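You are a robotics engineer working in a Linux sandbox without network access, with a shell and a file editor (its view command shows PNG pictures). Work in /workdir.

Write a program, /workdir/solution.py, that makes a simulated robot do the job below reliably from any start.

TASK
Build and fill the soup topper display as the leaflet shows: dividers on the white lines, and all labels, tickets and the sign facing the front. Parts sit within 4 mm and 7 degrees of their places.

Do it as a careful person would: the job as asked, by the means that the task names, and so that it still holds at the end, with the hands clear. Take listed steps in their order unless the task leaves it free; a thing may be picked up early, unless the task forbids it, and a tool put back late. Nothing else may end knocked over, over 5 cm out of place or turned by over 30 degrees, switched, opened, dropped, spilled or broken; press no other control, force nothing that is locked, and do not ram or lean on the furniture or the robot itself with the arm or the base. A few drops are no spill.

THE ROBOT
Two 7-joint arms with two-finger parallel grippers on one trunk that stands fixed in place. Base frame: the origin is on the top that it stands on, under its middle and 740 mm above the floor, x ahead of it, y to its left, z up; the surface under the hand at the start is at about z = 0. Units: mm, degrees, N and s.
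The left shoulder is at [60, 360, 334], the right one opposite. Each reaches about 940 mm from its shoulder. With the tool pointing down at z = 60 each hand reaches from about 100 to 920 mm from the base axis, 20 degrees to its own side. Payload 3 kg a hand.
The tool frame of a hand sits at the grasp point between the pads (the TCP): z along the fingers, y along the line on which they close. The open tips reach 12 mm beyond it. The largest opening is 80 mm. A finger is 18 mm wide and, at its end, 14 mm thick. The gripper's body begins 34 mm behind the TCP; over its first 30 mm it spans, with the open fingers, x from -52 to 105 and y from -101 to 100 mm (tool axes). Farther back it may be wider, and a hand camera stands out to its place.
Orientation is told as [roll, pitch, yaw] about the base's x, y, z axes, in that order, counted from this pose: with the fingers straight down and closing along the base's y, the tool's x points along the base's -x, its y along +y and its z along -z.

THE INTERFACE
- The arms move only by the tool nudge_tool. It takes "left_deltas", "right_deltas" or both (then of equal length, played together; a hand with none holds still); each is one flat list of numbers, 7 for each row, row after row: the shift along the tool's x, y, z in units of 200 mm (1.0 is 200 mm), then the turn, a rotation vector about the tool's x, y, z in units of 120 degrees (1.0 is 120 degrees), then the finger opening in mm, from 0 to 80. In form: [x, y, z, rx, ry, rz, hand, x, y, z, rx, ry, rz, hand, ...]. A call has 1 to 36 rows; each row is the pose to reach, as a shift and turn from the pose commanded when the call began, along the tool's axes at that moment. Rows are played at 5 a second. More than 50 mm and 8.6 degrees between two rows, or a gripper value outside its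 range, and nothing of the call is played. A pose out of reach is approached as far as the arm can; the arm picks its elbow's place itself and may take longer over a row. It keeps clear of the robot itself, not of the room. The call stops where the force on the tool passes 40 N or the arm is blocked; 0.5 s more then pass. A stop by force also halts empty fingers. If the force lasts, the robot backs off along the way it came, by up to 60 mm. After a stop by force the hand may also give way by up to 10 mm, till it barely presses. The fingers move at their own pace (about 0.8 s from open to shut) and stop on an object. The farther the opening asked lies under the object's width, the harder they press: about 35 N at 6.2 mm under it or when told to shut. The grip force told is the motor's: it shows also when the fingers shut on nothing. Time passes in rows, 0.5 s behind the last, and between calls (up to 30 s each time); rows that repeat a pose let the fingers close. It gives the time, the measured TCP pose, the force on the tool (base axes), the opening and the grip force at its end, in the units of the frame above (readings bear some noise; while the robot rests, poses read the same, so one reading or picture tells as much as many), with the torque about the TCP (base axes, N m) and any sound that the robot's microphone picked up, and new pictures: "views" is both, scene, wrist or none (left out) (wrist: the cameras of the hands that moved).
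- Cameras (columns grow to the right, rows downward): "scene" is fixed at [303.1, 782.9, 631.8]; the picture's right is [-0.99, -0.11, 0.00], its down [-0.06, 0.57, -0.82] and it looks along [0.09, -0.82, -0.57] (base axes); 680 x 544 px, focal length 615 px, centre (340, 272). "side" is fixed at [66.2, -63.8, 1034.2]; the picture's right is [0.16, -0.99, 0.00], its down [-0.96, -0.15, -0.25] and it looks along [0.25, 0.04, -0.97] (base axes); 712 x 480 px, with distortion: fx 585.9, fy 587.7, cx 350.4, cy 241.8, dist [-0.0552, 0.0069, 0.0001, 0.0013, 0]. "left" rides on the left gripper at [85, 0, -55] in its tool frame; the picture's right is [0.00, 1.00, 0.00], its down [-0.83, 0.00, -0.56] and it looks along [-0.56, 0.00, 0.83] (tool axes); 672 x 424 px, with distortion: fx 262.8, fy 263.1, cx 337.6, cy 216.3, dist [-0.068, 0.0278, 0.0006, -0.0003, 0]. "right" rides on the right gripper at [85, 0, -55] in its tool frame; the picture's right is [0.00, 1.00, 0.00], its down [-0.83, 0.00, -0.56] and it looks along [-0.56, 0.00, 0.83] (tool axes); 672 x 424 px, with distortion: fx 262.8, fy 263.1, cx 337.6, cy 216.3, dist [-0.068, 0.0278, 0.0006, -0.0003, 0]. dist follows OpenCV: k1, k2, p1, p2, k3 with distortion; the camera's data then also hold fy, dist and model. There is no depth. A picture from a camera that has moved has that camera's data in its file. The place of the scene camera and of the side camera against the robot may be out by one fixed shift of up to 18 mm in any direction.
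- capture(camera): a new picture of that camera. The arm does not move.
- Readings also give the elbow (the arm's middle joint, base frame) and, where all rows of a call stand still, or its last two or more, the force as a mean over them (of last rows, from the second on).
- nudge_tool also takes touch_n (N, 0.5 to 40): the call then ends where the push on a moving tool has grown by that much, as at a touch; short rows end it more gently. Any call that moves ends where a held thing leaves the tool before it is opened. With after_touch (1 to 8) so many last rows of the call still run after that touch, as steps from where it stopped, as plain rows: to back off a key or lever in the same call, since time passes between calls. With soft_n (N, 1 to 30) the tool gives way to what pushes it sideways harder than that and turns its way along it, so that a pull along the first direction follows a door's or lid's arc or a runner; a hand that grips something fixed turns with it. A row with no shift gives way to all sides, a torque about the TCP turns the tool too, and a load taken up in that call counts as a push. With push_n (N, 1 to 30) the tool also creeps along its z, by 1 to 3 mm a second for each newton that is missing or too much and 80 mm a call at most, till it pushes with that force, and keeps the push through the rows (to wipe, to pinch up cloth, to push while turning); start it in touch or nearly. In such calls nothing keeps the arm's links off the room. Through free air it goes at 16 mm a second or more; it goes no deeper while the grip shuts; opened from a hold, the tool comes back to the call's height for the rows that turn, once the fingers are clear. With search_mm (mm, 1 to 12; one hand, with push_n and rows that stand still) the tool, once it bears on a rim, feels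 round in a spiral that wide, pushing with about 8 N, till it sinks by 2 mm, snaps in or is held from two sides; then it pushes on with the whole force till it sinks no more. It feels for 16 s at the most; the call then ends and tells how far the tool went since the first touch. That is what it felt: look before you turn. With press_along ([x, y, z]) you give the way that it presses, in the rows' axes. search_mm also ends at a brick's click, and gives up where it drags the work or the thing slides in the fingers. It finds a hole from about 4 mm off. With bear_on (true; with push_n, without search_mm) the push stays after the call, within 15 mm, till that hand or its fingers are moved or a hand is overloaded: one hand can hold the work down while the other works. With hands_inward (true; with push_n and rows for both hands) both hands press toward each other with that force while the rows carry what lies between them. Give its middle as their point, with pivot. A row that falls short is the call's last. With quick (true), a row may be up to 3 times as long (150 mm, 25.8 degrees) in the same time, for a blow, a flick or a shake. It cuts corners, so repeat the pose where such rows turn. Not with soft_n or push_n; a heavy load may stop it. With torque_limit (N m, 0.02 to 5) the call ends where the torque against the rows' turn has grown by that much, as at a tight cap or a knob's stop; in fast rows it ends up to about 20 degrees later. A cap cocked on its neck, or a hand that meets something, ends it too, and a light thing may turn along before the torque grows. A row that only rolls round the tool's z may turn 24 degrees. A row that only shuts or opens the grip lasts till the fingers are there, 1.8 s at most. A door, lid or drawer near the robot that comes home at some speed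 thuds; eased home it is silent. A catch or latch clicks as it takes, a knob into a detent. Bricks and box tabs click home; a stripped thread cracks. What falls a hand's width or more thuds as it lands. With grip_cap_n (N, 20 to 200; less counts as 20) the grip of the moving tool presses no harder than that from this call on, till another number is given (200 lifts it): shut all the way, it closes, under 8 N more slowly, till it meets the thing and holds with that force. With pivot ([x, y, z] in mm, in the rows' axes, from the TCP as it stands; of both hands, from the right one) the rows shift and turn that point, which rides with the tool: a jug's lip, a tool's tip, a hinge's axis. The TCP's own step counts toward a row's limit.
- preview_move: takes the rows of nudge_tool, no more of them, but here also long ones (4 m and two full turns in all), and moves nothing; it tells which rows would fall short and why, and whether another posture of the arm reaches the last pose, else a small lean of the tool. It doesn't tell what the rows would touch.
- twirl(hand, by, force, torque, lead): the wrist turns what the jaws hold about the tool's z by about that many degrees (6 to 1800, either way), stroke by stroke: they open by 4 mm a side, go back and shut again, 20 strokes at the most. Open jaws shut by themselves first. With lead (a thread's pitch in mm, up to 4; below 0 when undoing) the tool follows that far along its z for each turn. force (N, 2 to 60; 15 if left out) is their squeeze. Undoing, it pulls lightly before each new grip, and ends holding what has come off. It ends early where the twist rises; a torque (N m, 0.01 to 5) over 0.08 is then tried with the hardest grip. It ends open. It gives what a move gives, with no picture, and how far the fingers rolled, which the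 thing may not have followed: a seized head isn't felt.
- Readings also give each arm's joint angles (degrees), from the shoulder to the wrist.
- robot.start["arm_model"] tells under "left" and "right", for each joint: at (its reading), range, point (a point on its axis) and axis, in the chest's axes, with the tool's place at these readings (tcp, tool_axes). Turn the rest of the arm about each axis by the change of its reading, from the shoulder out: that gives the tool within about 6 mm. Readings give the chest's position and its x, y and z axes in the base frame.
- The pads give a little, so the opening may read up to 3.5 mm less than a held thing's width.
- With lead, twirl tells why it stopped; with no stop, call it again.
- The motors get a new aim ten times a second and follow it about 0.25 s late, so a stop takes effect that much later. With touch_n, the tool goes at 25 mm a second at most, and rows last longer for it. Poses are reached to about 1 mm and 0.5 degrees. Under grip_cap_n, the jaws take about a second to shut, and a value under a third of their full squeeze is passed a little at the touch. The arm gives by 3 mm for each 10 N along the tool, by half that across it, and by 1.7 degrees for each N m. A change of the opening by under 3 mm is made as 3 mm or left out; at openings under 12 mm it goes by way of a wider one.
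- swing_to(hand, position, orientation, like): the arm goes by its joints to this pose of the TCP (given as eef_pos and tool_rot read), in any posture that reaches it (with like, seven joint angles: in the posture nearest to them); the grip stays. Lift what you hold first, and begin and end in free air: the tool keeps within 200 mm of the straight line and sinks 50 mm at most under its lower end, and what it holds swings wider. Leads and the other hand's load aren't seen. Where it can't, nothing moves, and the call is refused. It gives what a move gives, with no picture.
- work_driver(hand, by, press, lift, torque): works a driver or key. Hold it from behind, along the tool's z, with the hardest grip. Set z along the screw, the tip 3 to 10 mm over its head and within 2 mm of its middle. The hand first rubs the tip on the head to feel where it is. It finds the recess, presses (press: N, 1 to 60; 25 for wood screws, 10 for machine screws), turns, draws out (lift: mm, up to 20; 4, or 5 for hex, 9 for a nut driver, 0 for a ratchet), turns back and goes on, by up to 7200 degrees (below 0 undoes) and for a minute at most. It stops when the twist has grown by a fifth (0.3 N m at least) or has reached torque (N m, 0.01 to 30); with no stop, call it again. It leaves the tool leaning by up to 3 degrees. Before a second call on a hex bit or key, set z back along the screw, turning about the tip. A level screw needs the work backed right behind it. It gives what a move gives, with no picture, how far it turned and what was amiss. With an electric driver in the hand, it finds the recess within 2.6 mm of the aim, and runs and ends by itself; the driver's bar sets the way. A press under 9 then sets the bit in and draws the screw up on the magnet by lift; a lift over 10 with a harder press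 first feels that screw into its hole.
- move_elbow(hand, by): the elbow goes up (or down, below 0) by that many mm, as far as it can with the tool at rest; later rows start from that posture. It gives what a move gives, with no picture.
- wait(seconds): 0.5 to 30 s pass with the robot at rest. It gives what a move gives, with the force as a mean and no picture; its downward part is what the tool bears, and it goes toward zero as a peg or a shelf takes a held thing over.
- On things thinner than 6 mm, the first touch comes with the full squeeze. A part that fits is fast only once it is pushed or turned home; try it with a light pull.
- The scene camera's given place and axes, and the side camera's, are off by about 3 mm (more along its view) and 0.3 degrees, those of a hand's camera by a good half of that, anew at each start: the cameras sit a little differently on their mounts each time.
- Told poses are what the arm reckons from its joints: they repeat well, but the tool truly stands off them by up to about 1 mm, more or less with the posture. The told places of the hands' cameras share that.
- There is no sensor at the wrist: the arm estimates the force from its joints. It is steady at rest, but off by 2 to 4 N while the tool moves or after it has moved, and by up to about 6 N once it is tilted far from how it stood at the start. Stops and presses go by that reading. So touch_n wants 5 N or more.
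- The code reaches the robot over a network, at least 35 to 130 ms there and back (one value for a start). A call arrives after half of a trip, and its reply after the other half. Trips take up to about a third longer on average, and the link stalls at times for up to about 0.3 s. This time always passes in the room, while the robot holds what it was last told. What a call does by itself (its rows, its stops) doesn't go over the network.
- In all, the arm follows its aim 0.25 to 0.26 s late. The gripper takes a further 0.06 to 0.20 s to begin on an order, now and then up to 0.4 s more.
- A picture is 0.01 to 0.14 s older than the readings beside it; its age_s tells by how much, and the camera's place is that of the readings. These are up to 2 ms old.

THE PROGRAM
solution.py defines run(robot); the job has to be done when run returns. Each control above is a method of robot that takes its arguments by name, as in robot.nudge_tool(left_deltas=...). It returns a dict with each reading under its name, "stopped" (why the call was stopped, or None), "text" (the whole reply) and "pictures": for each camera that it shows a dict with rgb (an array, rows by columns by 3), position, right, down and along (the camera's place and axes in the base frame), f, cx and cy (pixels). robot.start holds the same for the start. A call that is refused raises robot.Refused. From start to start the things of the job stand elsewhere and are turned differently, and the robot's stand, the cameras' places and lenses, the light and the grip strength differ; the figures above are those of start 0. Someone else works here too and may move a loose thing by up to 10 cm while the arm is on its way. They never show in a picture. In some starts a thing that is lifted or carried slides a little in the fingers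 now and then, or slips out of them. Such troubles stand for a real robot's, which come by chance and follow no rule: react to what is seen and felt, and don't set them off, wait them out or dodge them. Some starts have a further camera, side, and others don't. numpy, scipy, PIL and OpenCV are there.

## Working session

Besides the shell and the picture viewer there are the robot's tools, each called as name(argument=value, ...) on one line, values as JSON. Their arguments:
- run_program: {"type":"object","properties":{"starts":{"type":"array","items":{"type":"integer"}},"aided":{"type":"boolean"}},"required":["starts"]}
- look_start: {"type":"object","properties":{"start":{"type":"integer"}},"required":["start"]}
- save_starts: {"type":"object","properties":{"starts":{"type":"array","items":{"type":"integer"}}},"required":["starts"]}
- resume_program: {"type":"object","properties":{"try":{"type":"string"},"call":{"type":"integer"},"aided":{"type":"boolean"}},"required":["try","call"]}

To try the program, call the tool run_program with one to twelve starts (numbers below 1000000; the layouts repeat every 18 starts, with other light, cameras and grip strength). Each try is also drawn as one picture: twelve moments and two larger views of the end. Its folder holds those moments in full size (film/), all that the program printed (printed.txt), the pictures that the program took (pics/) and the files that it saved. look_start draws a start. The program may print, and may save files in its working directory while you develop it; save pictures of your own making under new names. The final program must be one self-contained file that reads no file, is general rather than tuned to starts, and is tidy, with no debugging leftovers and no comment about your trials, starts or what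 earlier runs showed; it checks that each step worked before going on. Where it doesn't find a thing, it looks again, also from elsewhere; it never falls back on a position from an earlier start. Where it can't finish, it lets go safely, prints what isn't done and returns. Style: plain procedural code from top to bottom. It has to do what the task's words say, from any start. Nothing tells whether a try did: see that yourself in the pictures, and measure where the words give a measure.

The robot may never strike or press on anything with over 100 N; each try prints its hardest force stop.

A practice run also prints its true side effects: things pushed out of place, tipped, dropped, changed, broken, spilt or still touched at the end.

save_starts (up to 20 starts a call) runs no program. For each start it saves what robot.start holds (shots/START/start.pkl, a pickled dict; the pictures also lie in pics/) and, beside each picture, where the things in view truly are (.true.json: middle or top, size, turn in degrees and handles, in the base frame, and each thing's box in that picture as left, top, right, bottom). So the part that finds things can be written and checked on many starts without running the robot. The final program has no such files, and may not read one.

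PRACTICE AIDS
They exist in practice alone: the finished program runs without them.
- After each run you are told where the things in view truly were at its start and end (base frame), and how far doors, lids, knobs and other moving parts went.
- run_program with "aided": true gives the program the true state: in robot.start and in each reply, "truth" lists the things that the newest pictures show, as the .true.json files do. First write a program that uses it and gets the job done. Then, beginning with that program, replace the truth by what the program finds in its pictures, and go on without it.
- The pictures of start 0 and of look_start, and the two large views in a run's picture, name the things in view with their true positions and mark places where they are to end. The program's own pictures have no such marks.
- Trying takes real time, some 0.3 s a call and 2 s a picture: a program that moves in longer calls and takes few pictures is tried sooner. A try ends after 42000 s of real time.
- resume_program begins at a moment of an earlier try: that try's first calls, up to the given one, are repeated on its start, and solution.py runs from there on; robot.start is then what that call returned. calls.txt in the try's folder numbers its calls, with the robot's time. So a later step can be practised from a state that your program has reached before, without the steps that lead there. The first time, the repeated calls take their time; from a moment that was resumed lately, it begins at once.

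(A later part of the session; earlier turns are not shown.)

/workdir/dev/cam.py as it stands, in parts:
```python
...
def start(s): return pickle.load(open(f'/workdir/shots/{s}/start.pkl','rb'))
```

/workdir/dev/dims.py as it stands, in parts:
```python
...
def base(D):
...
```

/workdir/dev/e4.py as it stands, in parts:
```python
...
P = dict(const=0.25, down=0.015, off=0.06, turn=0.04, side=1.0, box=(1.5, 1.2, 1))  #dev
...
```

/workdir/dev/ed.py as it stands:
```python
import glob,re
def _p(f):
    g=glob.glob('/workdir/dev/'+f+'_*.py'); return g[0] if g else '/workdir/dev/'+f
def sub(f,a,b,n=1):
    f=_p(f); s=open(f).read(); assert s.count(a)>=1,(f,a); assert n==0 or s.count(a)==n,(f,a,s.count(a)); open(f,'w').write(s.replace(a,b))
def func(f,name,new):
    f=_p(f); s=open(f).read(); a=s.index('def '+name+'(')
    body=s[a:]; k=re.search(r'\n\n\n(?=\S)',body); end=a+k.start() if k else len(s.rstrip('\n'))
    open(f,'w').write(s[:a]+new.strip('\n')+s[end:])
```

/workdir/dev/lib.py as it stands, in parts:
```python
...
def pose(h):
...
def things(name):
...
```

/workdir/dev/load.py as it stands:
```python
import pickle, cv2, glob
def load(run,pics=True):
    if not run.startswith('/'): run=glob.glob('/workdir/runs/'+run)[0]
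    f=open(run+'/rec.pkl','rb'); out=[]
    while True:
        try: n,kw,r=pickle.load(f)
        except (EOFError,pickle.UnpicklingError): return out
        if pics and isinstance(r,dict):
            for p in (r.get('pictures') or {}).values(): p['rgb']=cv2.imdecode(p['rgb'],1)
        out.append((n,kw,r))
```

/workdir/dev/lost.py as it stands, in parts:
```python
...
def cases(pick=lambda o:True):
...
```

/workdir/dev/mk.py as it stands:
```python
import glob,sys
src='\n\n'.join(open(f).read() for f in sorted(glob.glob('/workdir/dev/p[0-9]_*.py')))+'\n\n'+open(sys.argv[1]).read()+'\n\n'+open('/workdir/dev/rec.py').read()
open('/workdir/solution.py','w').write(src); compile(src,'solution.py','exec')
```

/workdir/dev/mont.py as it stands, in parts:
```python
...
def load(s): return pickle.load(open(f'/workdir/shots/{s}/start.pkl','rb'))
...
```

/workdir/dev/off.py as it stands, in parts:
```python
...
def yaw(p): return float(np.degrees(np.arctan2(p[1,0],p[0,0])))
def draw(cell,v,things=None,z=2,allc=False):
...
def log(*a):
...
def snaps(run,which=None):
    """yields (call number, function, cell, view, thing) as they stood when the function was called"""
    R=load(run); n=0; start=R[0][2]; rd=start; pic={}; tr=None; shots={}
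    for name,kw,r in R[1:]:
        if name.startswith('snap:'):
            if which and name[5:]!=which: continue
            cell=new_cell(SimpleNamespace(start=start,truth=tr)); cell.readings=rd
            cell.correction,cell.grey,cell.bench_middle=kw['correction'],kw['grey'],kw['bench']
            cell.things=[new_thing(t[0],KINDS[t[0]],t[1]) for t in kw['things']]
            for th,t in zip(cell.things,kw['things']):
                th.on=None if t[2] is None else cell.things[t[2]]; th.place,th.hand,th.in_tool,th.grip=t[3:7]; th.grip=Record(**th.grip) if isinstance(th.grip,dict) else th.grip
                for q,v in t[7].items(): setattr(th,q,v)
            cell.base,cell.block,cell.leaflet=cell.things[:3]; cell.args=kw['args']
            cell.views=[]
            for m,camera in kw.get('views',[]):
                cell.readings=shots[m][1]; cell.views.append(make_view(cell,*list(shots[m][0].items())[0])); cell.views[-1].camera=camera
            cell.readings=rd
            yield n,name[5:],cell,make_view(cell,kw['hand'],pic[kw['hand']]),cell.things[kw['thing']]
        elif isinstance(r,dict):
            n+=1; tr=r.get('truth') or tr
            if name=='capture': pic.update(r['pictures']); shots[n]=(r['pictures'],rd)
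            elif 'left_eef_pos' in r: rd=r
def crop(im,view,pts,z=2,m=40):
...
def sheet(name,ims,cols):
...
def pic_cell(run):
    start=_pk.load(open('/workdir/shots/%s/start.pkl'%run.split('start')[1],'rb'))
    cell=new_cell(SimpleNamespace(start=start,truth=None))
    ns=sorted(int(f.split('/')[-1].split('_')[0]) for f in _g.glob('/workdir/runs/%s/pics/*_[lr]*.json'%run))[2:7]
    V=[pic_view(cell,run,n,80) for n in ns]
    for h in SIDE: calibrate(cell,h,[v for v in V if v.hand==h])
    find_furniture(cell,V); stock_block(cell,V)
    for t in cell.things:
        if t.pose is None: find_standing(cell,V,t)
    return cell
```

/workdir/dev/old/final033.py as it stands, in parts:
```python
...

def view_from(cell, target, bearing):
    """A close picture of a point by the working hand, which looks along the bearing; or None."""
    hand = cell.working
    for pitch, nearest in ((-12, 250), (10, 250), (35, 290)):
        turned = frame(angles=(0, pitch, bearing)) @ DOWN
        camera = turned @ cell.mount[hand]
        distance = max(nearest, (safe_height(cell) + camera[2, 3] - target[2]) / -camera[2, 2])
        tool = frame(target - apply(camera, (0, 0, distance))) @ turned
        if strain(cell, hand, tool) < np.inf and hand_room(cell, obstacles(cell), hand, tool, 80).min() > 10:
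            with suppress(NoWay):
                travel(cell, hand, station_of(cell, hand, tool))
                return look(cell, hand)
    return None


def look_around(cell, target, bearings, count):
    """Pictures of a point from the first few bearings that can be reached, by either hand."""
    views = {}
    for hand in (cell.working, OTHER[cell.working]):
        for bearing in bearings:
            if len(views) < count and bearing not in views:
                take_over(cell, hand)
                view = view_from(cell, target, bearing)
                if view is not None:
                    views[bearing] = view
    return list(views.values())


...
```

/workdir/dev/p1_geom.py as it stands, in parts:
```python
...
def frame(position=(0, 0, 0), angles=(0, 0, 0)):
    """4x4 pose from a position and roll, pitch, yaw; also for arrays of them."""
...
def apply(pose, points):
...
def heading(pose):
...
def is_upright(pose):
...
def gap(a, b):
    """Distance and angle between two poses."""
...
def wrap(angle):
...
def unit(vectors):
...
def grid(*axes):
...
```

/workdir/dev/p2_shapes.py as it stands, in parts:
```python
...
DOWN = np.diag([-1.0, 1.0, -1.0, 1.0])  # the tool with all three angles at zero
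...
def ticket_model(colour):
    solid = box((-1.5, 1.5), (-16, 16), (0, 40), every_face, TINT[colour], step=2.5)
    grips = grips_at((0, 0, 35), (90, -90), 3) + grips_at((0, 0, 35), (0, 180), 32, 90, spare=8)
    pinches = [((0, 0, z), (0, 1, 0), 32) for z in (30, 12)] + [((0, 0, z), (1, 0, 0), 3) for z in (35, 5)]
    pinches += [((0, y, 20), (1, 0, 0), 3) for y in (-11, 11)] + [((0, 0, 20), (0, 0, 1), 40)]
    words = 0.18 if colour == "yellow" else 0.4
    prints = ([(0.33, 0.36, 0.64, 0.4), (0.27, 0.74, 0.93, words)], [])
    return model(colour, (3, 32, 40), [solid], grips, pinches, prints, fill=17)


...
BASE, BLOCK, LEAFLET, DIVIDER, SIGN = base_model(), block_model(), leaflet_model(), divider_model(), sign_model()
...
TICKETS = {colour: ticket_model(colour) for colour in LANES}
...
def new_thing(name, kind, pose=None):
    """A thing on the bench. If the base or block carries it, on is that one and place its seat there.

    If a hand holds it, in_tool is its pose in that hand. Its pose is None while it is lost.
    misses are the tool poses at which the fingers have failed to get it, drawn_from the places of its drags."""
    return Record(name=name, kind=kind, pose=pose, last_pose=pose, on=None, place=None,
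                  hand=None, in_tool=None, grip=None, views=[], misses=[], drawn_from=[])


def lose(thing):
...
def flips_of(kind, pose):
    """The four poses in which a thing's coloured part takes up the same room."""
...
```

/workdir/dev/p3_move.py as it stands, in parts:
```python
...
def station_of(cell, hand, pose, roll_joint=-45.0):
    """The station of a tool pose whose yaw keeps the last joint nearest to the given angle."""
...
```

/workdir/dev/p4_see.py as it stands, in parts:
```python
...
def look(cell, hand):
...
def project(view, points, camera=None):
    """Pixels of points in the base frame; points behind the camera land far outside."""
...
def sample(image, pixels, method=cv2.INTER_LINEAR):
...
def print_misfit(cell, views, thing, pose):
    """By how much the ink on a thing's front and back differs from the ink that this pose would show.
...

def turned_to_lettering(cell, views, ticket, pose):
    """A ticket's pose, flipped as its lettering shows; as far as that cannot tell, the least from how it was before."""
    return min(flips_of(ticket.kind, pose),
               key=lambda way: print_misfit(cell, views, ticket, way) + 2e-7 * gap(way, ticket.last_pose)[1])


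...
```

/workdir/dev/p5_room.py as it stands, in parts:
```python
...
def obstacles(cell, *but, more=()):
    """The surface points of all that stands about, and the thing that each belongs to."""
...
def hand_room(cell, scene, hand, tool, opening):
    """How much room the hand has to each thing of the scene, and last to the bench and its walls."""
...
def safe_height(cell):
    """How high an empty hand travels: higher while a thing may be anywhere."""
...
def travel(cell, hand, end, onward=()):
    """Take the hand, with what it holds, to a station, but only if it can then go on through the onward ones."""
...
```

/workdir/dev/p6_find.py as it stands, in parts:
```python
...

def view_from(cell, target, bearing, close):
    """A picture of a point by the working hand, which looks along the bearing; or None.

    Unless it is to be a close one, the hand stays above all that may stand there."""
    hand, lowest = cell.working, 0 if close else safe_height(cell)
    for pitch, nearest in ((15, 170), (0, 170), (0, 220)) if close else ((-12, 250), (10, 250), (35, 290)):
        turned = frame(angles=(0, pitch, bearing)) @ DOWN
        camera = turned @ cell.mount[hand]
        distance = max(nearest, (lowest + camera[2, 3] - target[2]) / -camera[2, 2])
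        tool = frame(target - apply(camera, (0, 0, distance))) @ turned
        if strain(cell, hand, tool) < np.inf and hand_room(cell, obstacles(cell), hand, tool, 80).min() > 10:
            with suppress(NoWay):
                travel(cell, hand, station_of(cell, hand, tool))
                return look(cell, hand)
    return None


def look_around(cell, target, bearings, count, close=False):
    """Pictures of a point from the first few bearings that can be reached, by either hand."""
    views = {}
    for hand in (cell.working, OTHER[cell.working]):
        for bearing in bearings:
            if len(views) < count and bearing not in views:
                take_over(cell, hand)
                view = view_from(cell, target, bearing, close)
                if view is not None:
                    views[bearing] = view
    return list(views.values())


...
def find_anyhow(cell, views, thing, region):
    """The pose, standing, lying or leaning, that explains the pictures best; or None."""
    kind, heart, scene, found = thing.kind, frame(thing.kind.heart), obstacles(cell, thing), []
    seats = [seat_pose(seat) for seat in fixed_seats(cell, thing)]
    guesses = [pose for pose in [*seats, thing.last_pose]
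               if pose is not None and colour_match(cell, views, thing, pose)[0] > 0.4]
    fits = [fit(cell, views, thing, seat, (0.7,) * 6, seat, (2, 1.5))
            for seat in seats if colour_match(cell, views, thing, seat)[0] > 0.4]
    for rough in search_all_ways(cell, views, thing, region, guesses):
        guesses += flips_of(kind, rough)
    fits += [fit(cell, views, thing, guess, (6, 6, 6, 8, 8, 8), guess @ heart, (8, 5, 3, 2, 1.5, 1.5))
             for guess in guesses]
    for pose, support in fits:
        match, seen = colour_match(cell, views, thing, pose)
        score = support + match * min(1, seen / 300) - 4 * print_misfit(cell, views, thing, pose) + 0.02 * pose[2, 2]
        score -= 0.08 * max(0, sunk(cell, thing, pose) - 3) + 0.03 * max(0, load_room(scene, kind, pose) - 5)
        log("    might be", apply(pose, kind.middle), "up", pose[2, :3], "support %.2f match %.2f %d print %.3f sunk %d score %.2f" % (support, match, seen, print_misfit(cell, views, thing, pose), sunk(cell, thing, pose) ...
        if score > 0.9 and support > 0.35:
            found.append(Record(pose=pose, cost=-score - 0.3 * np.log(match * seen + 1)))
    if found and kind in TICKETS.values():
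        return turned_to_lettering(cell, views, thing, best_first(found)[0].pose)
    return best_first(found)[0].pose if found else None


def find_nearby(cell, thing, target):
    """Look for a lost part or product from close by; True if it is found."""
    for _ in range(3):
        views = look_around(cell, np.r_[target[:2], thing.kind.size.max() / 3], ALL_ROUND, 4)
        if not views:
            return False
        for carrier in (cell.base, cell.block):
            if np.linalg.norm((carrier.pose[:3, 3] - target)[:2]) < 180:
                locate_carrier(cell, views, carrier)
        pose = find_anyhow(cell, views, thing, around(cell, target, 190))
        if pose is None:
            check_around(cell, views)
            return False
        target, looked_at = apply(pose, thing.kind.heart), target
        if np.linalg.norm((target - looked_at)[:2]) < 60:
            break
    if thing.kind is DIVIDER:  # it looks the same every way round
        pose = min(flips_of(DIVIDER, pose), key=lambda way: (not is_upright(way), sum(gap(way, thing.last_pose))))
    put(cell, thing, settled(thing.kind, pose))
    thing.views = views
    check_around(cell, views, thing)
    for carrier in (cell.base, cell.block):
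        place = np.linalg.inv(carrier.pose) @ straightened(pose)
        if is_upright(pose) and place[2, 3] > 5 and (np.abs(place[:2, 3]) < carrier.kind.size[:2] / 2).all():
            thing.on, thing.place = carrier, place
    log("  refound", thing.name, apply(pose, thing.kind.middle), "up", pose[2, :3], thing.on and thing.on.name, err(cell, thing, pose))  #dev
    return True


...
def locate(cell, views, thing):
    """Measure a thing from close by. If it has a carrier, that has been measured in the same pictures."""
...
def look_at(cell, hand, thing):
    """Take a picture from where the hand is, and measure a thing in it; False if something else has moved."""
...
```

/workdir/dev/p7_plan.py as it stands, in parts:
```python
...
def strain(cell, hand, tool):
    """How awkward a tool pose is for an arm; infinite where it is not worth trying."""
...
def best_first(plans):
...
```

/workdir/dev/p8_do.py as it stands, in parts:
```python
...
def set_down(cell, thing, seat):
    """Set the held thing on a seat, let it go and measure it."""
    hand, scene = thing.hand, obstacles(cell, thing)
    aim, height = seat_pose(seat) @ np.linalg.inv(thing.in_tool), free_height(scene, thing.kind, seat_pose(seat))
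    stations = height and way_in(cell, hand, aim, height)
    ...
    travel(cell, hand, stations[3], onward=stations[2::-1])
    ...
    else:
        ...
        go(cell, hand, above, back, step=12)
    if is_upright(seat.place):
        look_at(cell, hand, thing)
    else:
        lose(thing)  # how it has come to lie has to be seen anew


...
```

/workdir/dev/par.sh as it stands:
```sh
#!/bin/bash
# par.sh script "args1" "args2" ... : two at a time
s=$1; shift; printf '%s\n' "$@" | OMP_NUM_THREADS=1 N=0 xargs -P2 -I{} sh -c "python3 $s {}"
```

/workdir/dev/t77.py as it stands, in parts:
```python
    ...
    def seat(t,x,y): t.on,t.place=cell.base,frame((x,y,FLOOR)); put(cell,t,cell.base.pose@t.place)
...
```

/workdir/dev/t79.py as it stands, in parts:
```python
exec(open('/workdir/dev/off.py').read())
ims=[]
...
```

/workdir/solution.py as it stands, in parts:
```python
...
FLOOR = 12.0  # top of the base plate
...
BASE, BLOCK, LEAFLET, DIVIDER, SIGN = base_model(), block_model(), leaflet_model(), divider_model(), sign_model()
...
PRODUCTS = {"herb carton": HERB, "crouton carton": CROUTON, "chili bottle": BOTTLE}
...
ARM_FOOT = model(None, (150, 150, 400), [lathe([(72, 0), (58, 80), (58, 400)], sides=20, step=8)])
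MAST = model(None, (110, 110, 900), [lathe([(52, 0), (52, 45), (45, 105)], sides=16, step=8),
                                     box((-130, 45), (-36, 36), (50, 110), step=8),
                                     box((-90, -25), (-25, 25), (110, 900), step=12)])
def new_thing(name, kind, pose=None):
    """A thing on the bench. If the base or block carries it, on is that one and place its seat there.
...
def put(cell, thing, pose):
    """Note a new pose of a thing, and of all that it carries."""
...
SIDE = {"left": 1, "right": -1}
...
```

View /workdir/view/a.png

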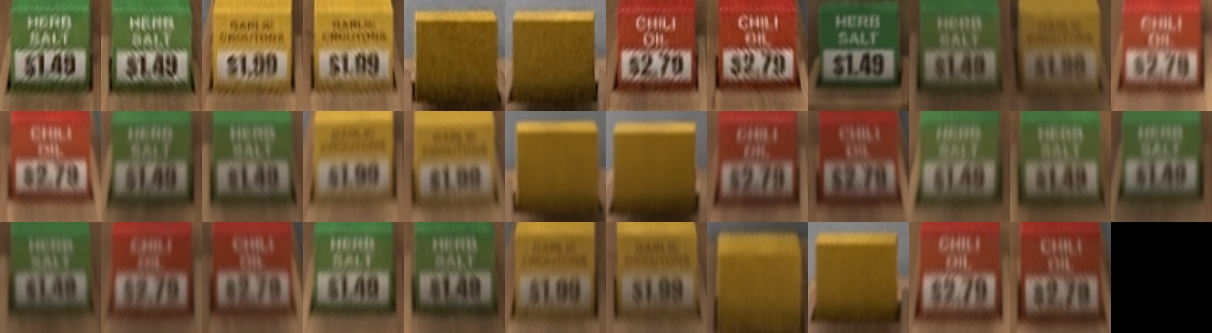

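```bash
cd /workdir/dev && cat lost.py | cut -c1-200; cat > t80.py <<'E'
from lost import *
import pickle
out=[]
for tag,cell,V,t,reg,tr in cases(lambda o:'ticket' in o['name'] and o['n']%2==int(sys.argv[1])):
    p=find_anyhow(cell,V,t,reg)
    if p is None or np.linalg.norm(apply(p,t.kind.middle)-tr['centre'])>4: continue
    m=np.array([print_misfit(cell,V,t,w) for w in flips_of(t.kind,p)])
    y,z=np.meshgrid(np.arange(20,-20.1,-.4),np.arange(44,-4.1,-.4)); P=apply(p,np.dstack([np.full(y.shape,-1.5),y,z]))
    F=[-p[:3,0]@unit(w.camera[:3,3]-P.mean((0,1))) for w in V]; w=V[int(np.argmax(F))]
    out.append((tag,t.name,max(F),((m[1:]-m[0])*1000).round(1),round(wrap(yaw(p)-tr['yaw']-90)),tr['tilt'],np.clip(sample(w.rgb*w.gain,project(w,P))[...,::-1]*125,0,255).astype(np.uint8),p))
pickle.dump(out,open('/tmp/lk%s.pkl'%sys.argv[1],'wb'))
E
./par.sh t80.py 0 1; python3 - <<'E'
exec(open('/workdir/dev/off.py').read())
import pickle
O=pickle.load(open('/tmp/lk0.pkl','rb'))+pickle.load(open('/tmp/lk1.pkl','rb'))
O=sorted([o for o in O if o[2]>0.3],key=lambda o:(o[1],-o[2]))
for o in O:
    if 'yel' in o[1]: print(o[0],'%.2f'%o[2],*o[3:6])
ims=[]
for o in O: i=o[6].copy(); i[[10,60,110],::6]=255; cv2.putText(i,'%.2f'%o[2],(2,8),0,.35,(255,255,0)); ims.append(i)
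sheet('a',ims,12)
E
```

```text
# data set of searches for lost things: python3 lost.py -> lost/*.pkl ; cases()
from off import *
import pickle,glob,os
os.makedirs('/workdir/dev/lost',exist_ok=True)
def collect():
    for f in sorted(glob.glob('/workdir/runs/*/rec.pkl')):
        run=f.split('/')[-2]; dst='/workdir/dev/lost/'+run+'.pkl'
        if os.path.exists(dst) or run<'014': continue
        out=[]
        try:
            for n,_,cell,v,t in snaps(run,'find_anyhow'):
                w=t.name.split(); T=[x for x in cell.robot.truth or [] if w[0] in x['name'] and w[-1] in x['name']]
                known=[apply(o.pose,o.kind.middle) for o in others(cell,t) if o.name==t.name]
                T=[x for x in T if all(np.linalg.norm(k-x['centre'])>12 for k in known)]
                reg=cell.args[0][0]; T=[x for x in T if reg[0][0]<x['centre'][0]<reg[0][1] and reg[1][0]<x['centre'][1]<reg[1][1]]
                if not T: continue
                mid=np.mean(reg,1); tr=min(T,key=lambda x:np.linalg.norm(x['centre'][:2]-mid))
                if any(o['name']==t.name and np.linalg.norm(np.subtract(o['truth']['centre'],tr['centre']))<3 and np.linalg.norm(np.mean(o['region'],1)-mid)<50 for o in out): continue
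                ix=lambda a:None if a is None else [o is a for o in cell.things].index(True)
                out.append(dict(run=run,n=n,name=t.name,truth=tr,region=reg,k=ix(t),bench=cell.bench_middle,things=[(o.name,o.pose,ix(o.on),o.place,o.last_pose) for o in cell.things],
                    views=[{**{k:x for k,x in vars(w).items() if k!='fingers'},'rgb':cv2.imencode('.png',w.rgb)[1]} for w in cell.views]))
        except Exception as e: print(run,repr(e)[:80])
        pickle.dump(out,open(dst,'wb'))
        if out: print(run,len(out),end='; ')
def cases(pick=lambda o:True):
    for f in sorted(glob.glob('/workdir/dev/lost/*.pkl')):
      for o in pickle.load(open(f,'rb')):
        o['tag']='%s:%d'%(o['run'].replace('_start','_'),o['n'])
        if not pick(o): continue
        cell=Record(things=[new_thing(t[0],KINDS[t[0]],t[1]) for t in o['things']],robot=Record(truth=[o['truth']]),bench_middle=o['bench']); cell.base,cell.block,cell.leaflet=cell.things[:3]
        for th,t in zip(cell.things,o['things']): th.on,th.place,th.last_pose=None if t[2] is None else cell.things[t[2]],t[3],t[4]
        V=[Record(**v) for v in o['views']]
        for v in V: v.fingers=finger_solids(v.opening); v.rgb=cv2.imdecode(v.rgb,-1); v.evidence={}; v.block=cell.block.pose
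        yield o['tag'],cell,V,cell.things[o['k']],o['region'],o['truth']
if __name__=='__main__': collect()
024_43:157 0.98 [45.2  7.3 45.2] -41 90
024_43:424 0.97 [42.4  7.2 42.4] -90 90
024_43:301 0.96 [40.9  6.7 40.9] -90 90
024_43:260 0.93 [42.3  7.6 42.3] -150 90
024_43:215 0.93 [38.6  7.4 38.6] -55 90
024_43:184 0.93 [38.7  7.3 38.7] -39 90
024_38:607 0.75 [45.2  1.1 47.4] -180 180
025_34:220 0.44 [33.5  1.1 35.3] 179 179
030_12:264 0.43 [30.1  1.6 29. ] 0 0
```

View /workdir/view/a.png

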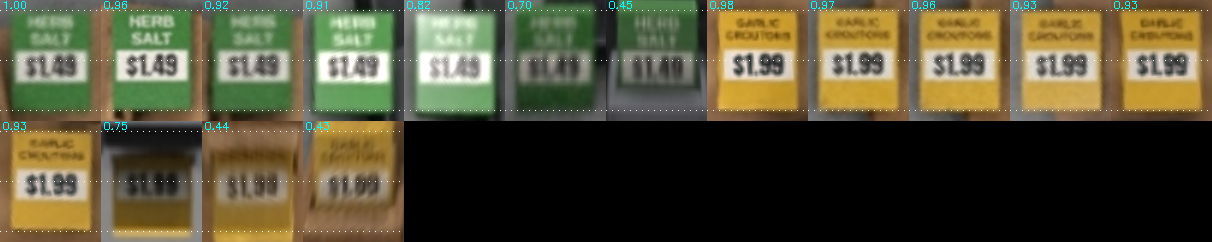

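```bash
cd /workdir/dev && cat > t81.py <<'E'
from lost import *
import pickle
O={o[0]:o for o in pickle.load(open('/tmp/lk0.pkl','rb'))+pickle.load(open('/tmp/lk1.pkl','rb')) if o[2]>0.3}
C=[(tag,cell,V,t,O[tag][7]) for tag,cell,V,t,reg,tr in cases(lambda o:o['tag'] in O and 'ticket' in o['name'])]
for f in sorted(glob.glob('/workdir/runs/036*/rec.pkl')):
    for n,fn,cell,v,t in snaps(f[:-8],'locate'):
        V=cell.views; locate(cell,V,t)
        if -t.pose[:3,0]@(V[0].camera-t.pose)[:3,3]>0: C.append((f,cell,V,t,t.pose))
for lab,w,wy in (((0.33,0.36,0.64,0.4),(0.27,0.74,0.93),0.18),((0.31,0.32,0.58,0.4),(0.27,0.68,0.94),0.15),((0.31,0.33,0.57,0.45),(0.29,0.67,0.94),0.15),((0.33,0.3,0.6,0.4),(0.29,0.67,0.94),0.13),((0.33,0.3,0.58,0.4),(0.29,0.67,0.94),0.13)):
    print(lab,w,wy)
    for c in ('yellow','green','red'):
        TICKETS[c].prints=([lab,(*w,wy if c=='yellow' else 0.35)],[])
        M=np.array([[print_misfit(cell,V,t,x) for x in flips_of(t.kind,p)] for _,cell,V,t,p in C if t.kind.colour==c]); M=(M[:,1:]-M[:,:1])*1000
        print('  ',c,'updown',np.sort(M[:,1]).round(1).tolist()[:13 if c=='yellow' else 4],'back min',M[:,[0,2]].min().round(1))
E
python3 t81.py
```

```text
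(0.33, 0.36, 0.64, 0.4) (0.27, 0.74, 0.93) 0.18
   yellow updown [0.1, 1.1, 1.1, 1.6, 1.8, 2.4, 3.6, 6.7, 7.2, 7.3, 7.3, 7.4, 7.6] back min 7.5
   green updown [13.2, 25.5, 26.5, 27.4] back min 38.4
   red updown [21.7, 22.2, 22.6, 24.6] back min 34.9
(0.31, 0.32, 0.58, 0.4) (0.27, 0.68, 0.94) 0.15
   yellow updown [8.0, 9.2, 10.4, 11.8, 22.8, 24.2, 24.3, 25.0, 26.2, 26.5, 30.8, 31.0, 34.8] back min 12.0
   green updown [21.6, 36.9, 48.5, 49.8] back min 51.4
   red updown [36.5, 38.6, 39.3, 39.4] back min 47.0
(0.31, 0.33, 0.57, 0.45) (0.29, 0.67, 0.94) 0.15
   yellow updown [8.3, 9.8, 10.9, 11.7, 21.8, 23.5, 26.0, 26.7, 27.5, 29.0, 33.6, 33.8, 37.3] back min 10.8
   green updown [24.7, 42.8, 53.5, 56.7] back min 53.3
   red updown [39.7, 42.8, 44.3, 45.6] back min 46.0
(0.33, 0.3, 0.6, 0.4) (0.29, 0.67, 0.94) 0.13
   yellow updown [6.1, 6.8, 7.8, 8.6, 17.4, 17.9, 18.7, 18.7, 20.6, 20.7, 24.2, 24.4, 27.6] back min 10.9
   green updown [20.7, 36.5, 44.9, 46.8] back min 52.6
   red updown [32.9, 36.7, 37.8, 38.7] back min 47.4
(0.33, 0.3, 0.58, 0.4) (0.29, 0.67, 0.94) 0.13
   yellow updown [7.6, 9.1, 9.9, 11.8, 22.2, 23.4, 23.9, 24.3, 25.2, 25.6, 29.9, 30.2, 33.6] back min 12.2
   green updown [22.9, 39.4, 50.1, 52.2] back min 53.7
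   red updown [37.7, 40.1, 41.2, 41.8] back min 49.4
```

```bash
cd /workdir/dev && python3 - <<'E'
from ed import *
func('p6','view_from','''
def view_from(cell, target, bearing):
    """A close picture of a point by the working hand, which looks along the bearing; or None."""
    hand = cell.working
    for pitch, nearest in ((-12, 250), (10, 250), (35, 290)):
        turned = frame(angles=(0, pitch, bearing)) @ DOWN
        camera = turned @ cell.mount[hand]
        distance = max(nearest, (safe_height(cell) + camera[2, 3] - target[2]) / -camera[2, 2])
        tool = frame(target - apply(camera, (0, 0, distance))) @ turned
        if strain(cell, hand, tool) < np.inf and hand_room(cell, obstacles(cell), hand, tool, 80).min() > 10:
            with suppress(NoWay):
                travel(cell, hand, station_of(cell, hand, tool))
                return look(cell, hand)
    return None
''')
sub('p6','def look_around(cell, target, bearings, count, close=False):','def look_around(cell, target, bearings, count):')
sub('p6','view_from(cell, target, bearing, close)\n','view_from(cell, target, bearing)\n')
sub('p2','''    words = 0.18 if colour == "yellow" else 0.4
    prints = ([(0.33, 0.36, 0.64, 0.4), (0.27, 0.74, 0.93, words)], [])
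''','''    words = 0.15 if colour == "yellow" else 0.35
    prints = ([(0.31, 0.33, 0.57, 0.45), (0.29, 0.67, 0.94, words)], [])
''')
func('p4','turned_to_lettering','''
def read_ticket(cell, views, ticket, pose):
    """A ticket's pose, flipped as its lettering shows.

    If the pictures cannot tell, it is flipped the least from how it was before, and noted as unread."""
    ways = flips_of(ticket.kind, pose)
    misfits = [print_misfit(cell, views, ticket, way) + 2e-7 * gap(way, ticket.last_pose)[1] for way in ways]
    ticket.unread = np.diff(np.sort(misfits))[0] < 0.003
    log("    read", ticket.name, (1000 * np.diff(np.sort(misfits))[0]).round(1), "UNREAD" * int(ticket.unread))  #dev
    return ways[np.argmin(misfits)]
''')
sub('p6','''    if found and kind in TICKETS.values():
        return turned_to_lettering(cell, views, thing, best_first(found)[0].pose)
''','''    if found and kind in TICKETS.values():
        return read_ticket(cell, views, thing, best_first(found)[0].pose)
''')
sub('p6','''    if thing.kind is DIVIDER:  # it looks the same every way round
''','''    if thing.unread and pose[2, 0] < 0.3:  # its front may show from elsewhere
        views += look_around(cell, target, wrap(heading(pose) + np.array([0, 20, -20, 40, -40])), 1)
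        pose = read_ticket(cell, views, thing, pose)
    if thing.kind is DIVIDER:  # it looks the same every way round
''')
sub('p2','''hand=None, in_tool=None, grip=None, views=[], misses=[], drawn_from=[])''','''hand=None, in_tool=None, grip=None, views=[], misses=[], drawn_from=[], unread=False)''')
sub('p8','''    if is_upright(seat.place):
        look_at(cell, hand, thing)
    else:
        lose(thing)  # how it has come to lie has to be seen anew
''','''    if is_upright(seat.place) and not thing.unread:
        look_at(cell, hand, thing)
    else:
        lose(thing)  # how it has come to lie, or which end is up, has to be seen anew
''')
E
python3 lost.py; echo; ./par.sh t57.py 0 1
```

```text
034_start75 4; 034_start85 2; 
['0'] bottle 10/11 carton 15/15 divider 16/16 sign 2/2 ticket 11/11 479s
031_8:1010 chili bot [ 0  0 -1] 0/0 y-107
Still running in the background as job /tmp/bash_jobs.1000/2ff7bb463cec (pid 7401).
```

```bash
cd /workdir && sleep 45; cat /tmp/bash_jobs.1000/2ff7bb463cec/stdout | tail -2; cat > dev/mkres.py <<'E'
# mkres.py RUN 'setup code' : builds solution.py that goes on from a moment of a try without a log
exec(open('/workdir/dev/off.py').read())
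import base64,zlib,os
run=sys.argv[1]; cell=pic_cell(run); start=dict(cell.robot.start); start['pictures']={k:{q:x for q,x in p.items() if q!='rgb'} for k,p in start['pictures'].items()}
ix=lambda t:None if t is None else [o is t for o in cell.things].index(True)
st=dict(start=start,things=[(t.name,t.pose,ix(t.on),t.place) for t in cell.things],correction=cell.correction,grey=cell.grey,bench=cell.bench_middle)
open('/workdir/dev/exp_res.py','w').write('''
import base64,zlib,pickle
_S=pickle.loads(zlib.decompress(base64.b64decode(%r)))
_K={'base':BASE,'block':BLOCK,'leaflet':LEAFLET,'mast':MAST,'arm foot':ARM_FOOT,'divider':DIVIDER,'sign':SIGN,**PRODUCTS,**{c+' ticket':k for c,k in TICKETS.items()}}
_nc=new_cell
def new_cell(robot):
    robot.start=_S['start']; cell=_nc(robot); cell.readings=robot.wait(seconds=0.5); return cell
def take_stock(cell):
    cell.correction,cell.grey,cell.bench_middle=_S['correction'],_S['grey'],_S['bench']
    cell.things=[new_thing(t[0],_K[t[0]],t[1]) for t in _S['things']]
    for th,t in zip(cell.things,_S['things']): th.on,th.place=None if t[2] is None else cell.things[t[2]],t[3]
    cell.base,cell.block,cell.leaflet=cell.things[:3]
    for h in SIDE: cell.opening[h]=round(cell.readings[h+'_grip_width']); cell.parked[h]=cell.readings[h+'_eef_pos'][2]>420
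    D=[t for t in cell.things if t.kind is DIVIDER]; T={t.kind.colour:t for t in cell.things if 'ticket' in t.name}
    def seat(t,x,y): t.on,t.place=cell.base,frame((x,y,FLOOR)); put(cell,t,cell.base.pose@t.place)
    %s
    return True
'''%(base64.b64encode(zlib.compress(_pk.dumps(st))),sys.argv[2]))
os.system('python3 /workdir/dev/mk.py /workdir/dev/exp_res.py')
ns=sorted(int(f.split('/')[-1].split('_')[0]) for f in _g.glob('/workdir/runs/%s/pics/*_[lr]*.json'%run))[2:]
cs=[int(l.split()[0]) for l in open('/workdir/runs/%s/calls.txt'%run) if 'capture' in l]
print({n:c for n,c in zip(ns,cs) if str(n) in sys.argv[3:]})
E
python3 dev/mkres.py 033_start85 '[seat(t,0,y) for t,y in zip(D,(72,24,-36,-45))]; lose(D[3])' 130 193
```

```text
['1'] bottle 9/10 carton 14/14 divider 23/23 sign 0/2 ticket 15/15 557s
023_29:1251 sign none; 023_29:1305 sign none; 031_10:663 chili bot [-1 -1 -2] 1/0 y80
{130: 107, 193: 162}
```

resume_program(try="033_start85", call=107, aided=true)

```text
start 85: the program ran to its end; ended at 3158 s after 1505 calls; force stops 0; side effects: none; picture: runs/037_start85/film.png
truly, at the start (base frame, mm): lane divider middle [315.0, 336.0, 29.0], turned -81.0 degrees; lane divider middle [321.0, 294.0, 29.0], turned -81.0 degrees; lane divider middle [327.0, 253.0, 29.0], turned -81.0 degrees; lane divider middle [334.0, 211.0, 29.0], turned -81.0 degrees; header sign middle [424.0, 289.0, 83.0], turned -81.0 degrees; herb salt carton middle [167.0, -133.0, 31.0], turned -88.0 degrees; herb salt carton middle [336.0, -330.0, 31.0], turned 93.0 degrees; green price ticket middle [227.0, 259.0, 30.0], turned -81.0 degrees; crouton carton middle [247.0, -138.0, 46.0], turned 22.0 degrees; crouton carton middle [553.0, -286.0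, 46.0], turned -26.0 degrees; yellow price ticket middle [218.0, 321.0, 30.0], turned -81.0 degrees; chili oil bottle middle [291.0, -217.0, 53.0], turned 58.0 degrees; chili oil bottle middle [374.0, -218.0, 53.0], turned 111.0 degrees; red price ticket middle [237.0, 196.0, 30.0], turned -81.0 degrees; leaflet middle [612.0, 20.0, 133.0], turned -95.0 degrees; parts block middle [324.0, 274.0, 18.0], turned -81.0 degrees
truly, at the end (base frame, mm): lane divider middle [369.0, -16.0, 31.0], turned -90.0 degrees; lane divider middle [369.0, -28.0, 31.0], turned -90.0 degrees; lane divider middle [367.0, 32.0, 31.0], turned -90.0 degrees; lane divider middle [367.0, 80.0, 31.0], turned -90.0 degrees; header sign middle [477.0, 280.0, 83.0], turned -69.0 degrees; herb salt carton middle [336.0, -330.0, 31.0], turned 93.0 degrees; green price ticket middle [291.0, 208.0, 30.0], turned -69.0 degrees; crouton carton middle [247.0, -138.0, 46.0], turned 22.0 degrees; crouton carton middle [553.0, -286.0, 46.0], turned -26.0 degrees; yellow price ticket middle [269.0, 267.0, 30.0], turned -69.0 degrees; chili oil bottle middle [291.0, -217.0, 53.0], turned 58.0 degrees; chili oil bottle middle [374.0, -218.0, 53.0], turned 111.0 degrees; red price ticket middle [314.0, 150.0, 30.0], turned -69.0 degrees; drying board middle [248.0, 800.0, 20.0], turned -90.0 degrees
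Not done: divider, yellow ticket, green ticket, red ticket, herb carton, herb carton, crouton carton, crouton carton, chili bottle, chili bottle, sign, putting the block back
```

```bash
cd /workdir && grep -v "might be\|cannot follow\|unwound" runs/037_start85/log.txt | sed 's/, /,/g' | cut -c1-190 | head -90
```

```text
[16]     base [368.3,7.7,-0.0] 0.0 support 0.83 swell -0.07
[84]     base [368.4,7.7,0.3] 0.1 support 0.81 swell -0.09
[84] SETBACK the divider is not to be seen
[100]     base [368.3,7.7,0.1] 0.1 support 0.84 swell -0.08
[167]     base [368.4,7.8,0.2] 0.0 support 0.80 swell -0.10
[167] SETBACK the divider is not to be seen
[183]     base [368.4,7.7,0.2] 0.0 support 0.84 swell -0.07
[231] SETBACK the divider is not to be seen
[249]     base [368.4,7.7,0.2] 0.0 support 0.83 swell -0.09
[299] SETBACK the divider is not to be seen
[300]   SWUNG right [37,-11,-11,152,3,49,-156] [16,-3,-6,134,0,48,10]
[315]     base [368.4,7.7,0.2] 0.1 support 0.83 swell -0.09
[365] SETBACK the divider is not to be seen
[381]     base [368.5,7.6,0.1] 0.1 support 0.82 swell -0.08
[447]     base [368.4,7.7,0.2] 0.0 support 0.82 swell -0.08
[447] SETBACK the divider is not to be seen
[450]   SWUNG right [37,7,-1,120,8,62,-148] [5,-3,4,135,0,48,9]
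[465]     base [368.3,7.7,0.2] 0.0 support 0.83 swell -0.08
[533]     base [368.3,7.7,0.1] 0.0 support 0.82 swell -0.08
[533]   refound divider [363.4,-25.8,47.8] up [-0.0,0.2,1.0] None ERR [0.4,-0.8,0.8] 0.2 tilt 10.4/11
[533] STAND UP divider
[540] DRAG divider left [363.4,-25.8,79.3,0.0,0.0,0.0] [388.4,-25.8,79.3,0.0,0.0,0.0]
[542]    stop: stopped in row 12 (left hand): the force on the tool changed by as much as was asked; the commanded pose now lies on the row's line,as far along as t
[542]    move ended left 7.6 0.1 [363.4,-25.8,71.3,0.0,0.0,0.0] [7.9,25.0,39.6,136.8,-35.2,27.7,76.8] [-0.4,-1.0,2.3]
[543]   dragged [386.8,-26.1,62.3,-0.1,0.1,-0.1] [-5.6,-1.2,7.6]
[560]     base [368.0,8.3,-0.1] 0.0 support 0.84 swell -0.11
[606] SETBACK the divider is not to be seen
[622]     base [368.5,7.7,0.0] 0.1 support 0.83 swell -0.07
[673] SETBACK the divider is not to be seen
[674]   SWUNG right [35,-11,-9,152,4,49,-156] [14,-3,-5,135,0,48,9]
[689]     base [368.5,7.7,0.1] 0.0 support 0.85 swell -0.06
[740] SETBACK the divider is not to be seen
[756]     base [368.6,7.6,0.2] 0.1 support 0.84 swell -0.08
[807] SETBACK the divider is not to be seen
[808]   SWUNG right [36,-9,-9,151,5,49,-156] [16,-3,-6,134,0,48,9]
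[823]     base [368.5,7.8,0.1] 0.0 support 0.83 swell -0.05
[872] SETBACK the divider is not to be seen
[888]     base [368.5,7.5,0.2] 0.1 support 0.85 swell -0.09
[955]     base [368.6,7.8,0.1] 0.1 support 0.83 swell -0.09
[955] SETBACK the divider is not to be seen
[958]   SWUNG right [39,8,-1,118,8,62,-147] [8,-3,1,135,0,48,9]
[973]     base [368.5,7.7,0.1] 0.0 support 0.85 swell -0.07
[1023] SETBACK the divider is not to be seen
[1039]     base [368.5,7.7,0.2] 0.1 support 0.82 swell -0.08
[1090] SETBACK the divider is not to be seen
[1091]   SWUNG right [36,-9,-9,150,5,49,-156] [16,-3,-7,134,0,48,10]
[1106]     base [368.4,7.6,0.4] 0.1 support 0.84 swell -0.09
[1158] SETBACK the divider is not to be seen
[1174]     base [368.5,7.7,0.1] 0.1 support 0.83 swell -0.10
[1223] SETBACK the divider is not to be seen
[1224]   SWUNG right [42,-10,-15,151,3,49,-155] [15,-3,-5,134,0,48,9]
[1239]     base [368.6,7.6,0.1] 0.0 support 0.86 swell -0.07
[1291] SETBACK the divider is not to be seen
[1307]     base [368.6,7.6,0.1] 0.1 support 0.84 swell -0.08
[1358] SETBACK the divider is not to be seen
[1359]   SWUNG right [36,-9,-9,150,5,49,-156] [16,-3,-6,134,0,48,9]
[1374]     base [368.7,7.6,0.3] 0.1 support 0.83 swell -0.09
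[1430]    preview: 11 left hand would fall short: row 9 (row 9: the arm would meet the robot's body; short by 60.0 mm and 17.0 degrees; another posture of the arm reaches the last pose)
[1434] REFUSED swing_to it found no way there; nothing moved
[1445] SETBACK the divider is not to be seen
[1446] REFUSED swing_to it found no way there; nothing moved
[1462]     base [368.1,8.3,-0.1] 0.0 support 0.86 swell -0.11
[1462]   refound divider [368.9,-14.9,32.8] up [0.0,0.0,1.0] base ERR [-0.1,1.1,1.8] 0.0 tilt 0.9/0
[1462] STEP divider [0.0,-72.0] 3046.3 
[1468] SLIDE right [328.8,253.0,25.0,0.0,0.0,8.8] [373.0,224.1,25.0,0.0,0.0,20.8]
[1469]     block [326.5,273.4,-0.4] 8.7 support 1.00 swell -0.13
[1472]   pinched 16.8 [-1.2,-0.6,1.2]
[1473]   slid 16.8 [-3.2,0.3,1.3]
[1476]     block [365.0,244.1,-0.6] 21.0 support 1.00 swell -0.23
[1483]     base [368.7,8.0,-0.4] -0.0 support 0.96 swell -0.01
[1483]     base [368.8,6.9,-0.4] -0.0 support 0.91 swell -0.04
[1483] STEP divider [0.0,-72.0] 3109.1 
[1486] SLIDE right [372.6,224.4,25.0,0.0,0.0,21.0] [392.6,224.4,25.0,0.0,0.0,21.0]
[1487]     block [365.1,244.2,-0.5] 21.0 support 1.00 swell -0.12
[1490]   pinched 16.8 [-2.3,-0.3,3.2]
[1491]   slid 16.8 [-1.7,-2.3,1.5]
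[1494]     block [385.0,243.5,-0.5] 21.2 support 1.00 swell -0.28
[1500]     base [369.1,8.0,-0.3] -0.0 support 0.96 swell -0.02
[1500]     base [369.0,6.9,-0.5] -0.0 support 0.90 swell -0.04
[1503] cpu 652.3
```

```bash
cd /workdir && grep -H '"dividers", "divider"' dev/old/*.py runs/01[0-9]_*/solution.py | sed 's/.*\/\([^/]*\/[^/]*\):.*for y in/\1/' | awk '{print $2}' | uniq -c; grep -n "NEARLY_ONE" dev/p0_head.py dev/p1_geom.py; sed -n '/^def straightened/,/^def is_upright/p' dev/p1_geom.py; grep "might be" runs/037_start85/log.txt | grep "^\[\(16\|560\)\]" | sed 's/, /,/g; s/ERR.*//' | awk 'NR%4==1' | cut -c1-160; cat > dev/t82.py <<'E'
exec(open('/workdir/dev/off.py').read())
ims=[]
for n,fn,cell,v,t in snaps('037_start85','find_anyhow'):
    if n in (16,560):
        print(n,[(x['centre'],x['tilt'],x['yaw']) for x in cell.robot.truth if 'divider' in x['name']])
        ims+=[crop(draw(cell,w,[cell.things[3]],2),w,apply(cell.base.pose,grid((-60,60),(-70,20),(10,75))),2,10) for w in cell.views]
    if n>560: break
sheet('a',ims,4)
E
python3 dev/t82.py
```

```text
      6 LINES[::-1]]
dev/p1_geom.py:3:NEARLY_ONE = np.cos(np.radians(8))
dev/p1_geom.py:33:def straightened(pose, least=NEARLY_ONE, axis=None):
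dev/p1_geom.py:44:    return pose[2, 2] > NEARLY_ONE
def straightened(pose, least=NEARLY_ONE, axis=None):
    """The pose without a slight lean: an axis that is nearly vertical, or else the given one, becomes vertical."""
    axis = np.argmax(np.abs(pose[2, :3])) if axis is None else axis
    new = pose.copy()
    if abs(pose[2, axis]) > least:
        turn = Rotation.align_vectors([(0, 0, np.sign(pose[2, axis]))], [pose[:3, axis]])[0]
        new[:3, :3] = turn.as_matrix() @ pose[:3, :3]
    return new


def is_upright(pose):
[16]     might be [274.9,-189.9,5.2] up [-0.1,0.8,0.6] support 0.02 match 0.79 2226 print 0.000 sunk 14 score -0.07 
[16]     might be [278.2,-201.0,-1.8] up [-0.1,0.9,0.5] support 0.02 match 0.80 2268 print 0.000 sunk 19 score -0.46 
[16]     might be [284.1,-161.8,20.3] up [0.6,0.2,0.8] support 0.07 match 0.52 3227 print 0.000 sunk 24 score -1.14 
[16]     might be [274.0,-167.3,10.4] up [0.3,0.4,0.9] support 0.05 match 0.75 2200 print 0.000 sunk 19 score -0.50 
[16]     might be [274.4,-185.2,15.0] up [0.7,-0.3,-0.6] support 0.07 match 0.60 3039 print 0.000 sunk 34 score -1.82 
[560]     might be [270.3,-176.3,-5.3] up [-0.4,0.5,0.8] support 0.01 match 0.72 2304 print 0.000 sunk 41 score -2.34 
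[560]     might be [280.1,-174.2,18.9] up [-0.0,0.3,0.9] support 0.05 match 0.56 2999 print 0.000 sunk 5 score 0.46 
[560]     might be [287.2,-198.4,39.2] up [-0.4,-0.2,-0.9] support 0.09 match 0.53 1425 print 0.000 sunk 18 score -0.64 
[560]     might be [278.5,-174.1,23.6] up [0.0,0.1,1.0] support 0.12 match 0.48 2516 print 0.000 sunk 3 score 0.59 
[560]     might be [287.6,-175.3,25.8] up [-0.5,0.0,-0.9] support 0.02 match 0.71 2071 print 0.000 sunk 14 score -0.23 Traceback (most recent call last):
  File "/workdir/dev/t82.py", line 3, in <module>
    for n,fn,cell,v,t in snaps('037_start85','find_anyhow'):
                         ~~~~~^^^^^^^^^^^^^^^^^^^^^^^^^^^^^
  File "<string>", line 37, in snaps
  File "/workdir/dev/p8_do.py", line 436, in new_cell
    cell.mount[hand] = np.linalg.inv(tool_now(cell, hand)) @ told_camera(start["pictures"][hand])
                                                                         ~~~~~~~~~~~~~~~~~^^^^^^
KeyError: 'left'
```

View /workdir/view/a.png

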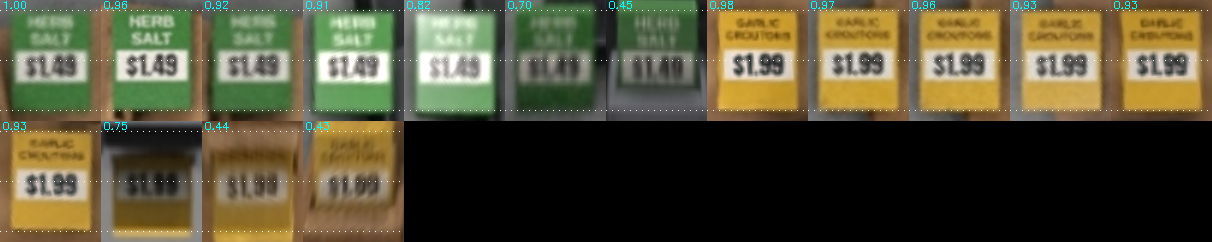

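```bash
cd /workdir/dev && python3 - <<'E'
from ed import *
sub('off.py',"R=load(run); n=0; start=R[0][2]; rd=start;","R=load(run); n=0; start=R[0][2] if 'left' in R[0][2]['pictures'] and 'scene' in R[0][2]['pictures'] else _pk.load(open('/workdir/shots/%s/start.pkl'%run.split('start')[1],'rb')); rd=start;")
E
python3 t82.py; python3 lost.py; python3 -c "
from lost import *
for tag,cell,V,t,reg,tr in cases(lambda o:o['run']>'035'): print(tag,tr['centre'],tr['tilt'],np.mean(reg,1).round())"
```

```text
16 [([363.0, -25.0, 47.0], 11, -90.0), ([367.0, -29.0, 31.0], 4, -90.0), ([367.0, 32.0, 31.0], 0, -90.0), ([367.0, 80.0, 31.0], 0, -90.0)]
560 [([369.0, -16.0, 31.0], 0, -90.0), ([369.0, -28.0, 31.0], 0, -90.0), ([367.0, 32.0, 31.0], 0, -90.0), ([367.0, 80.0, 31.0], 0, -90.0)]
037_start85 4; 037_85:16 [363.0, -25.0, 47.0] 11 [369. -36.]
037_85:66 [363.0, -25.0, 47.0] 11 [ 286. -183.]
037_85:622 [369.0, -16.0, 31.0] 0 [388. -26.]
037_85:673 [369.0, -16.0, 31.0] 0 [ 280. -184.]
```

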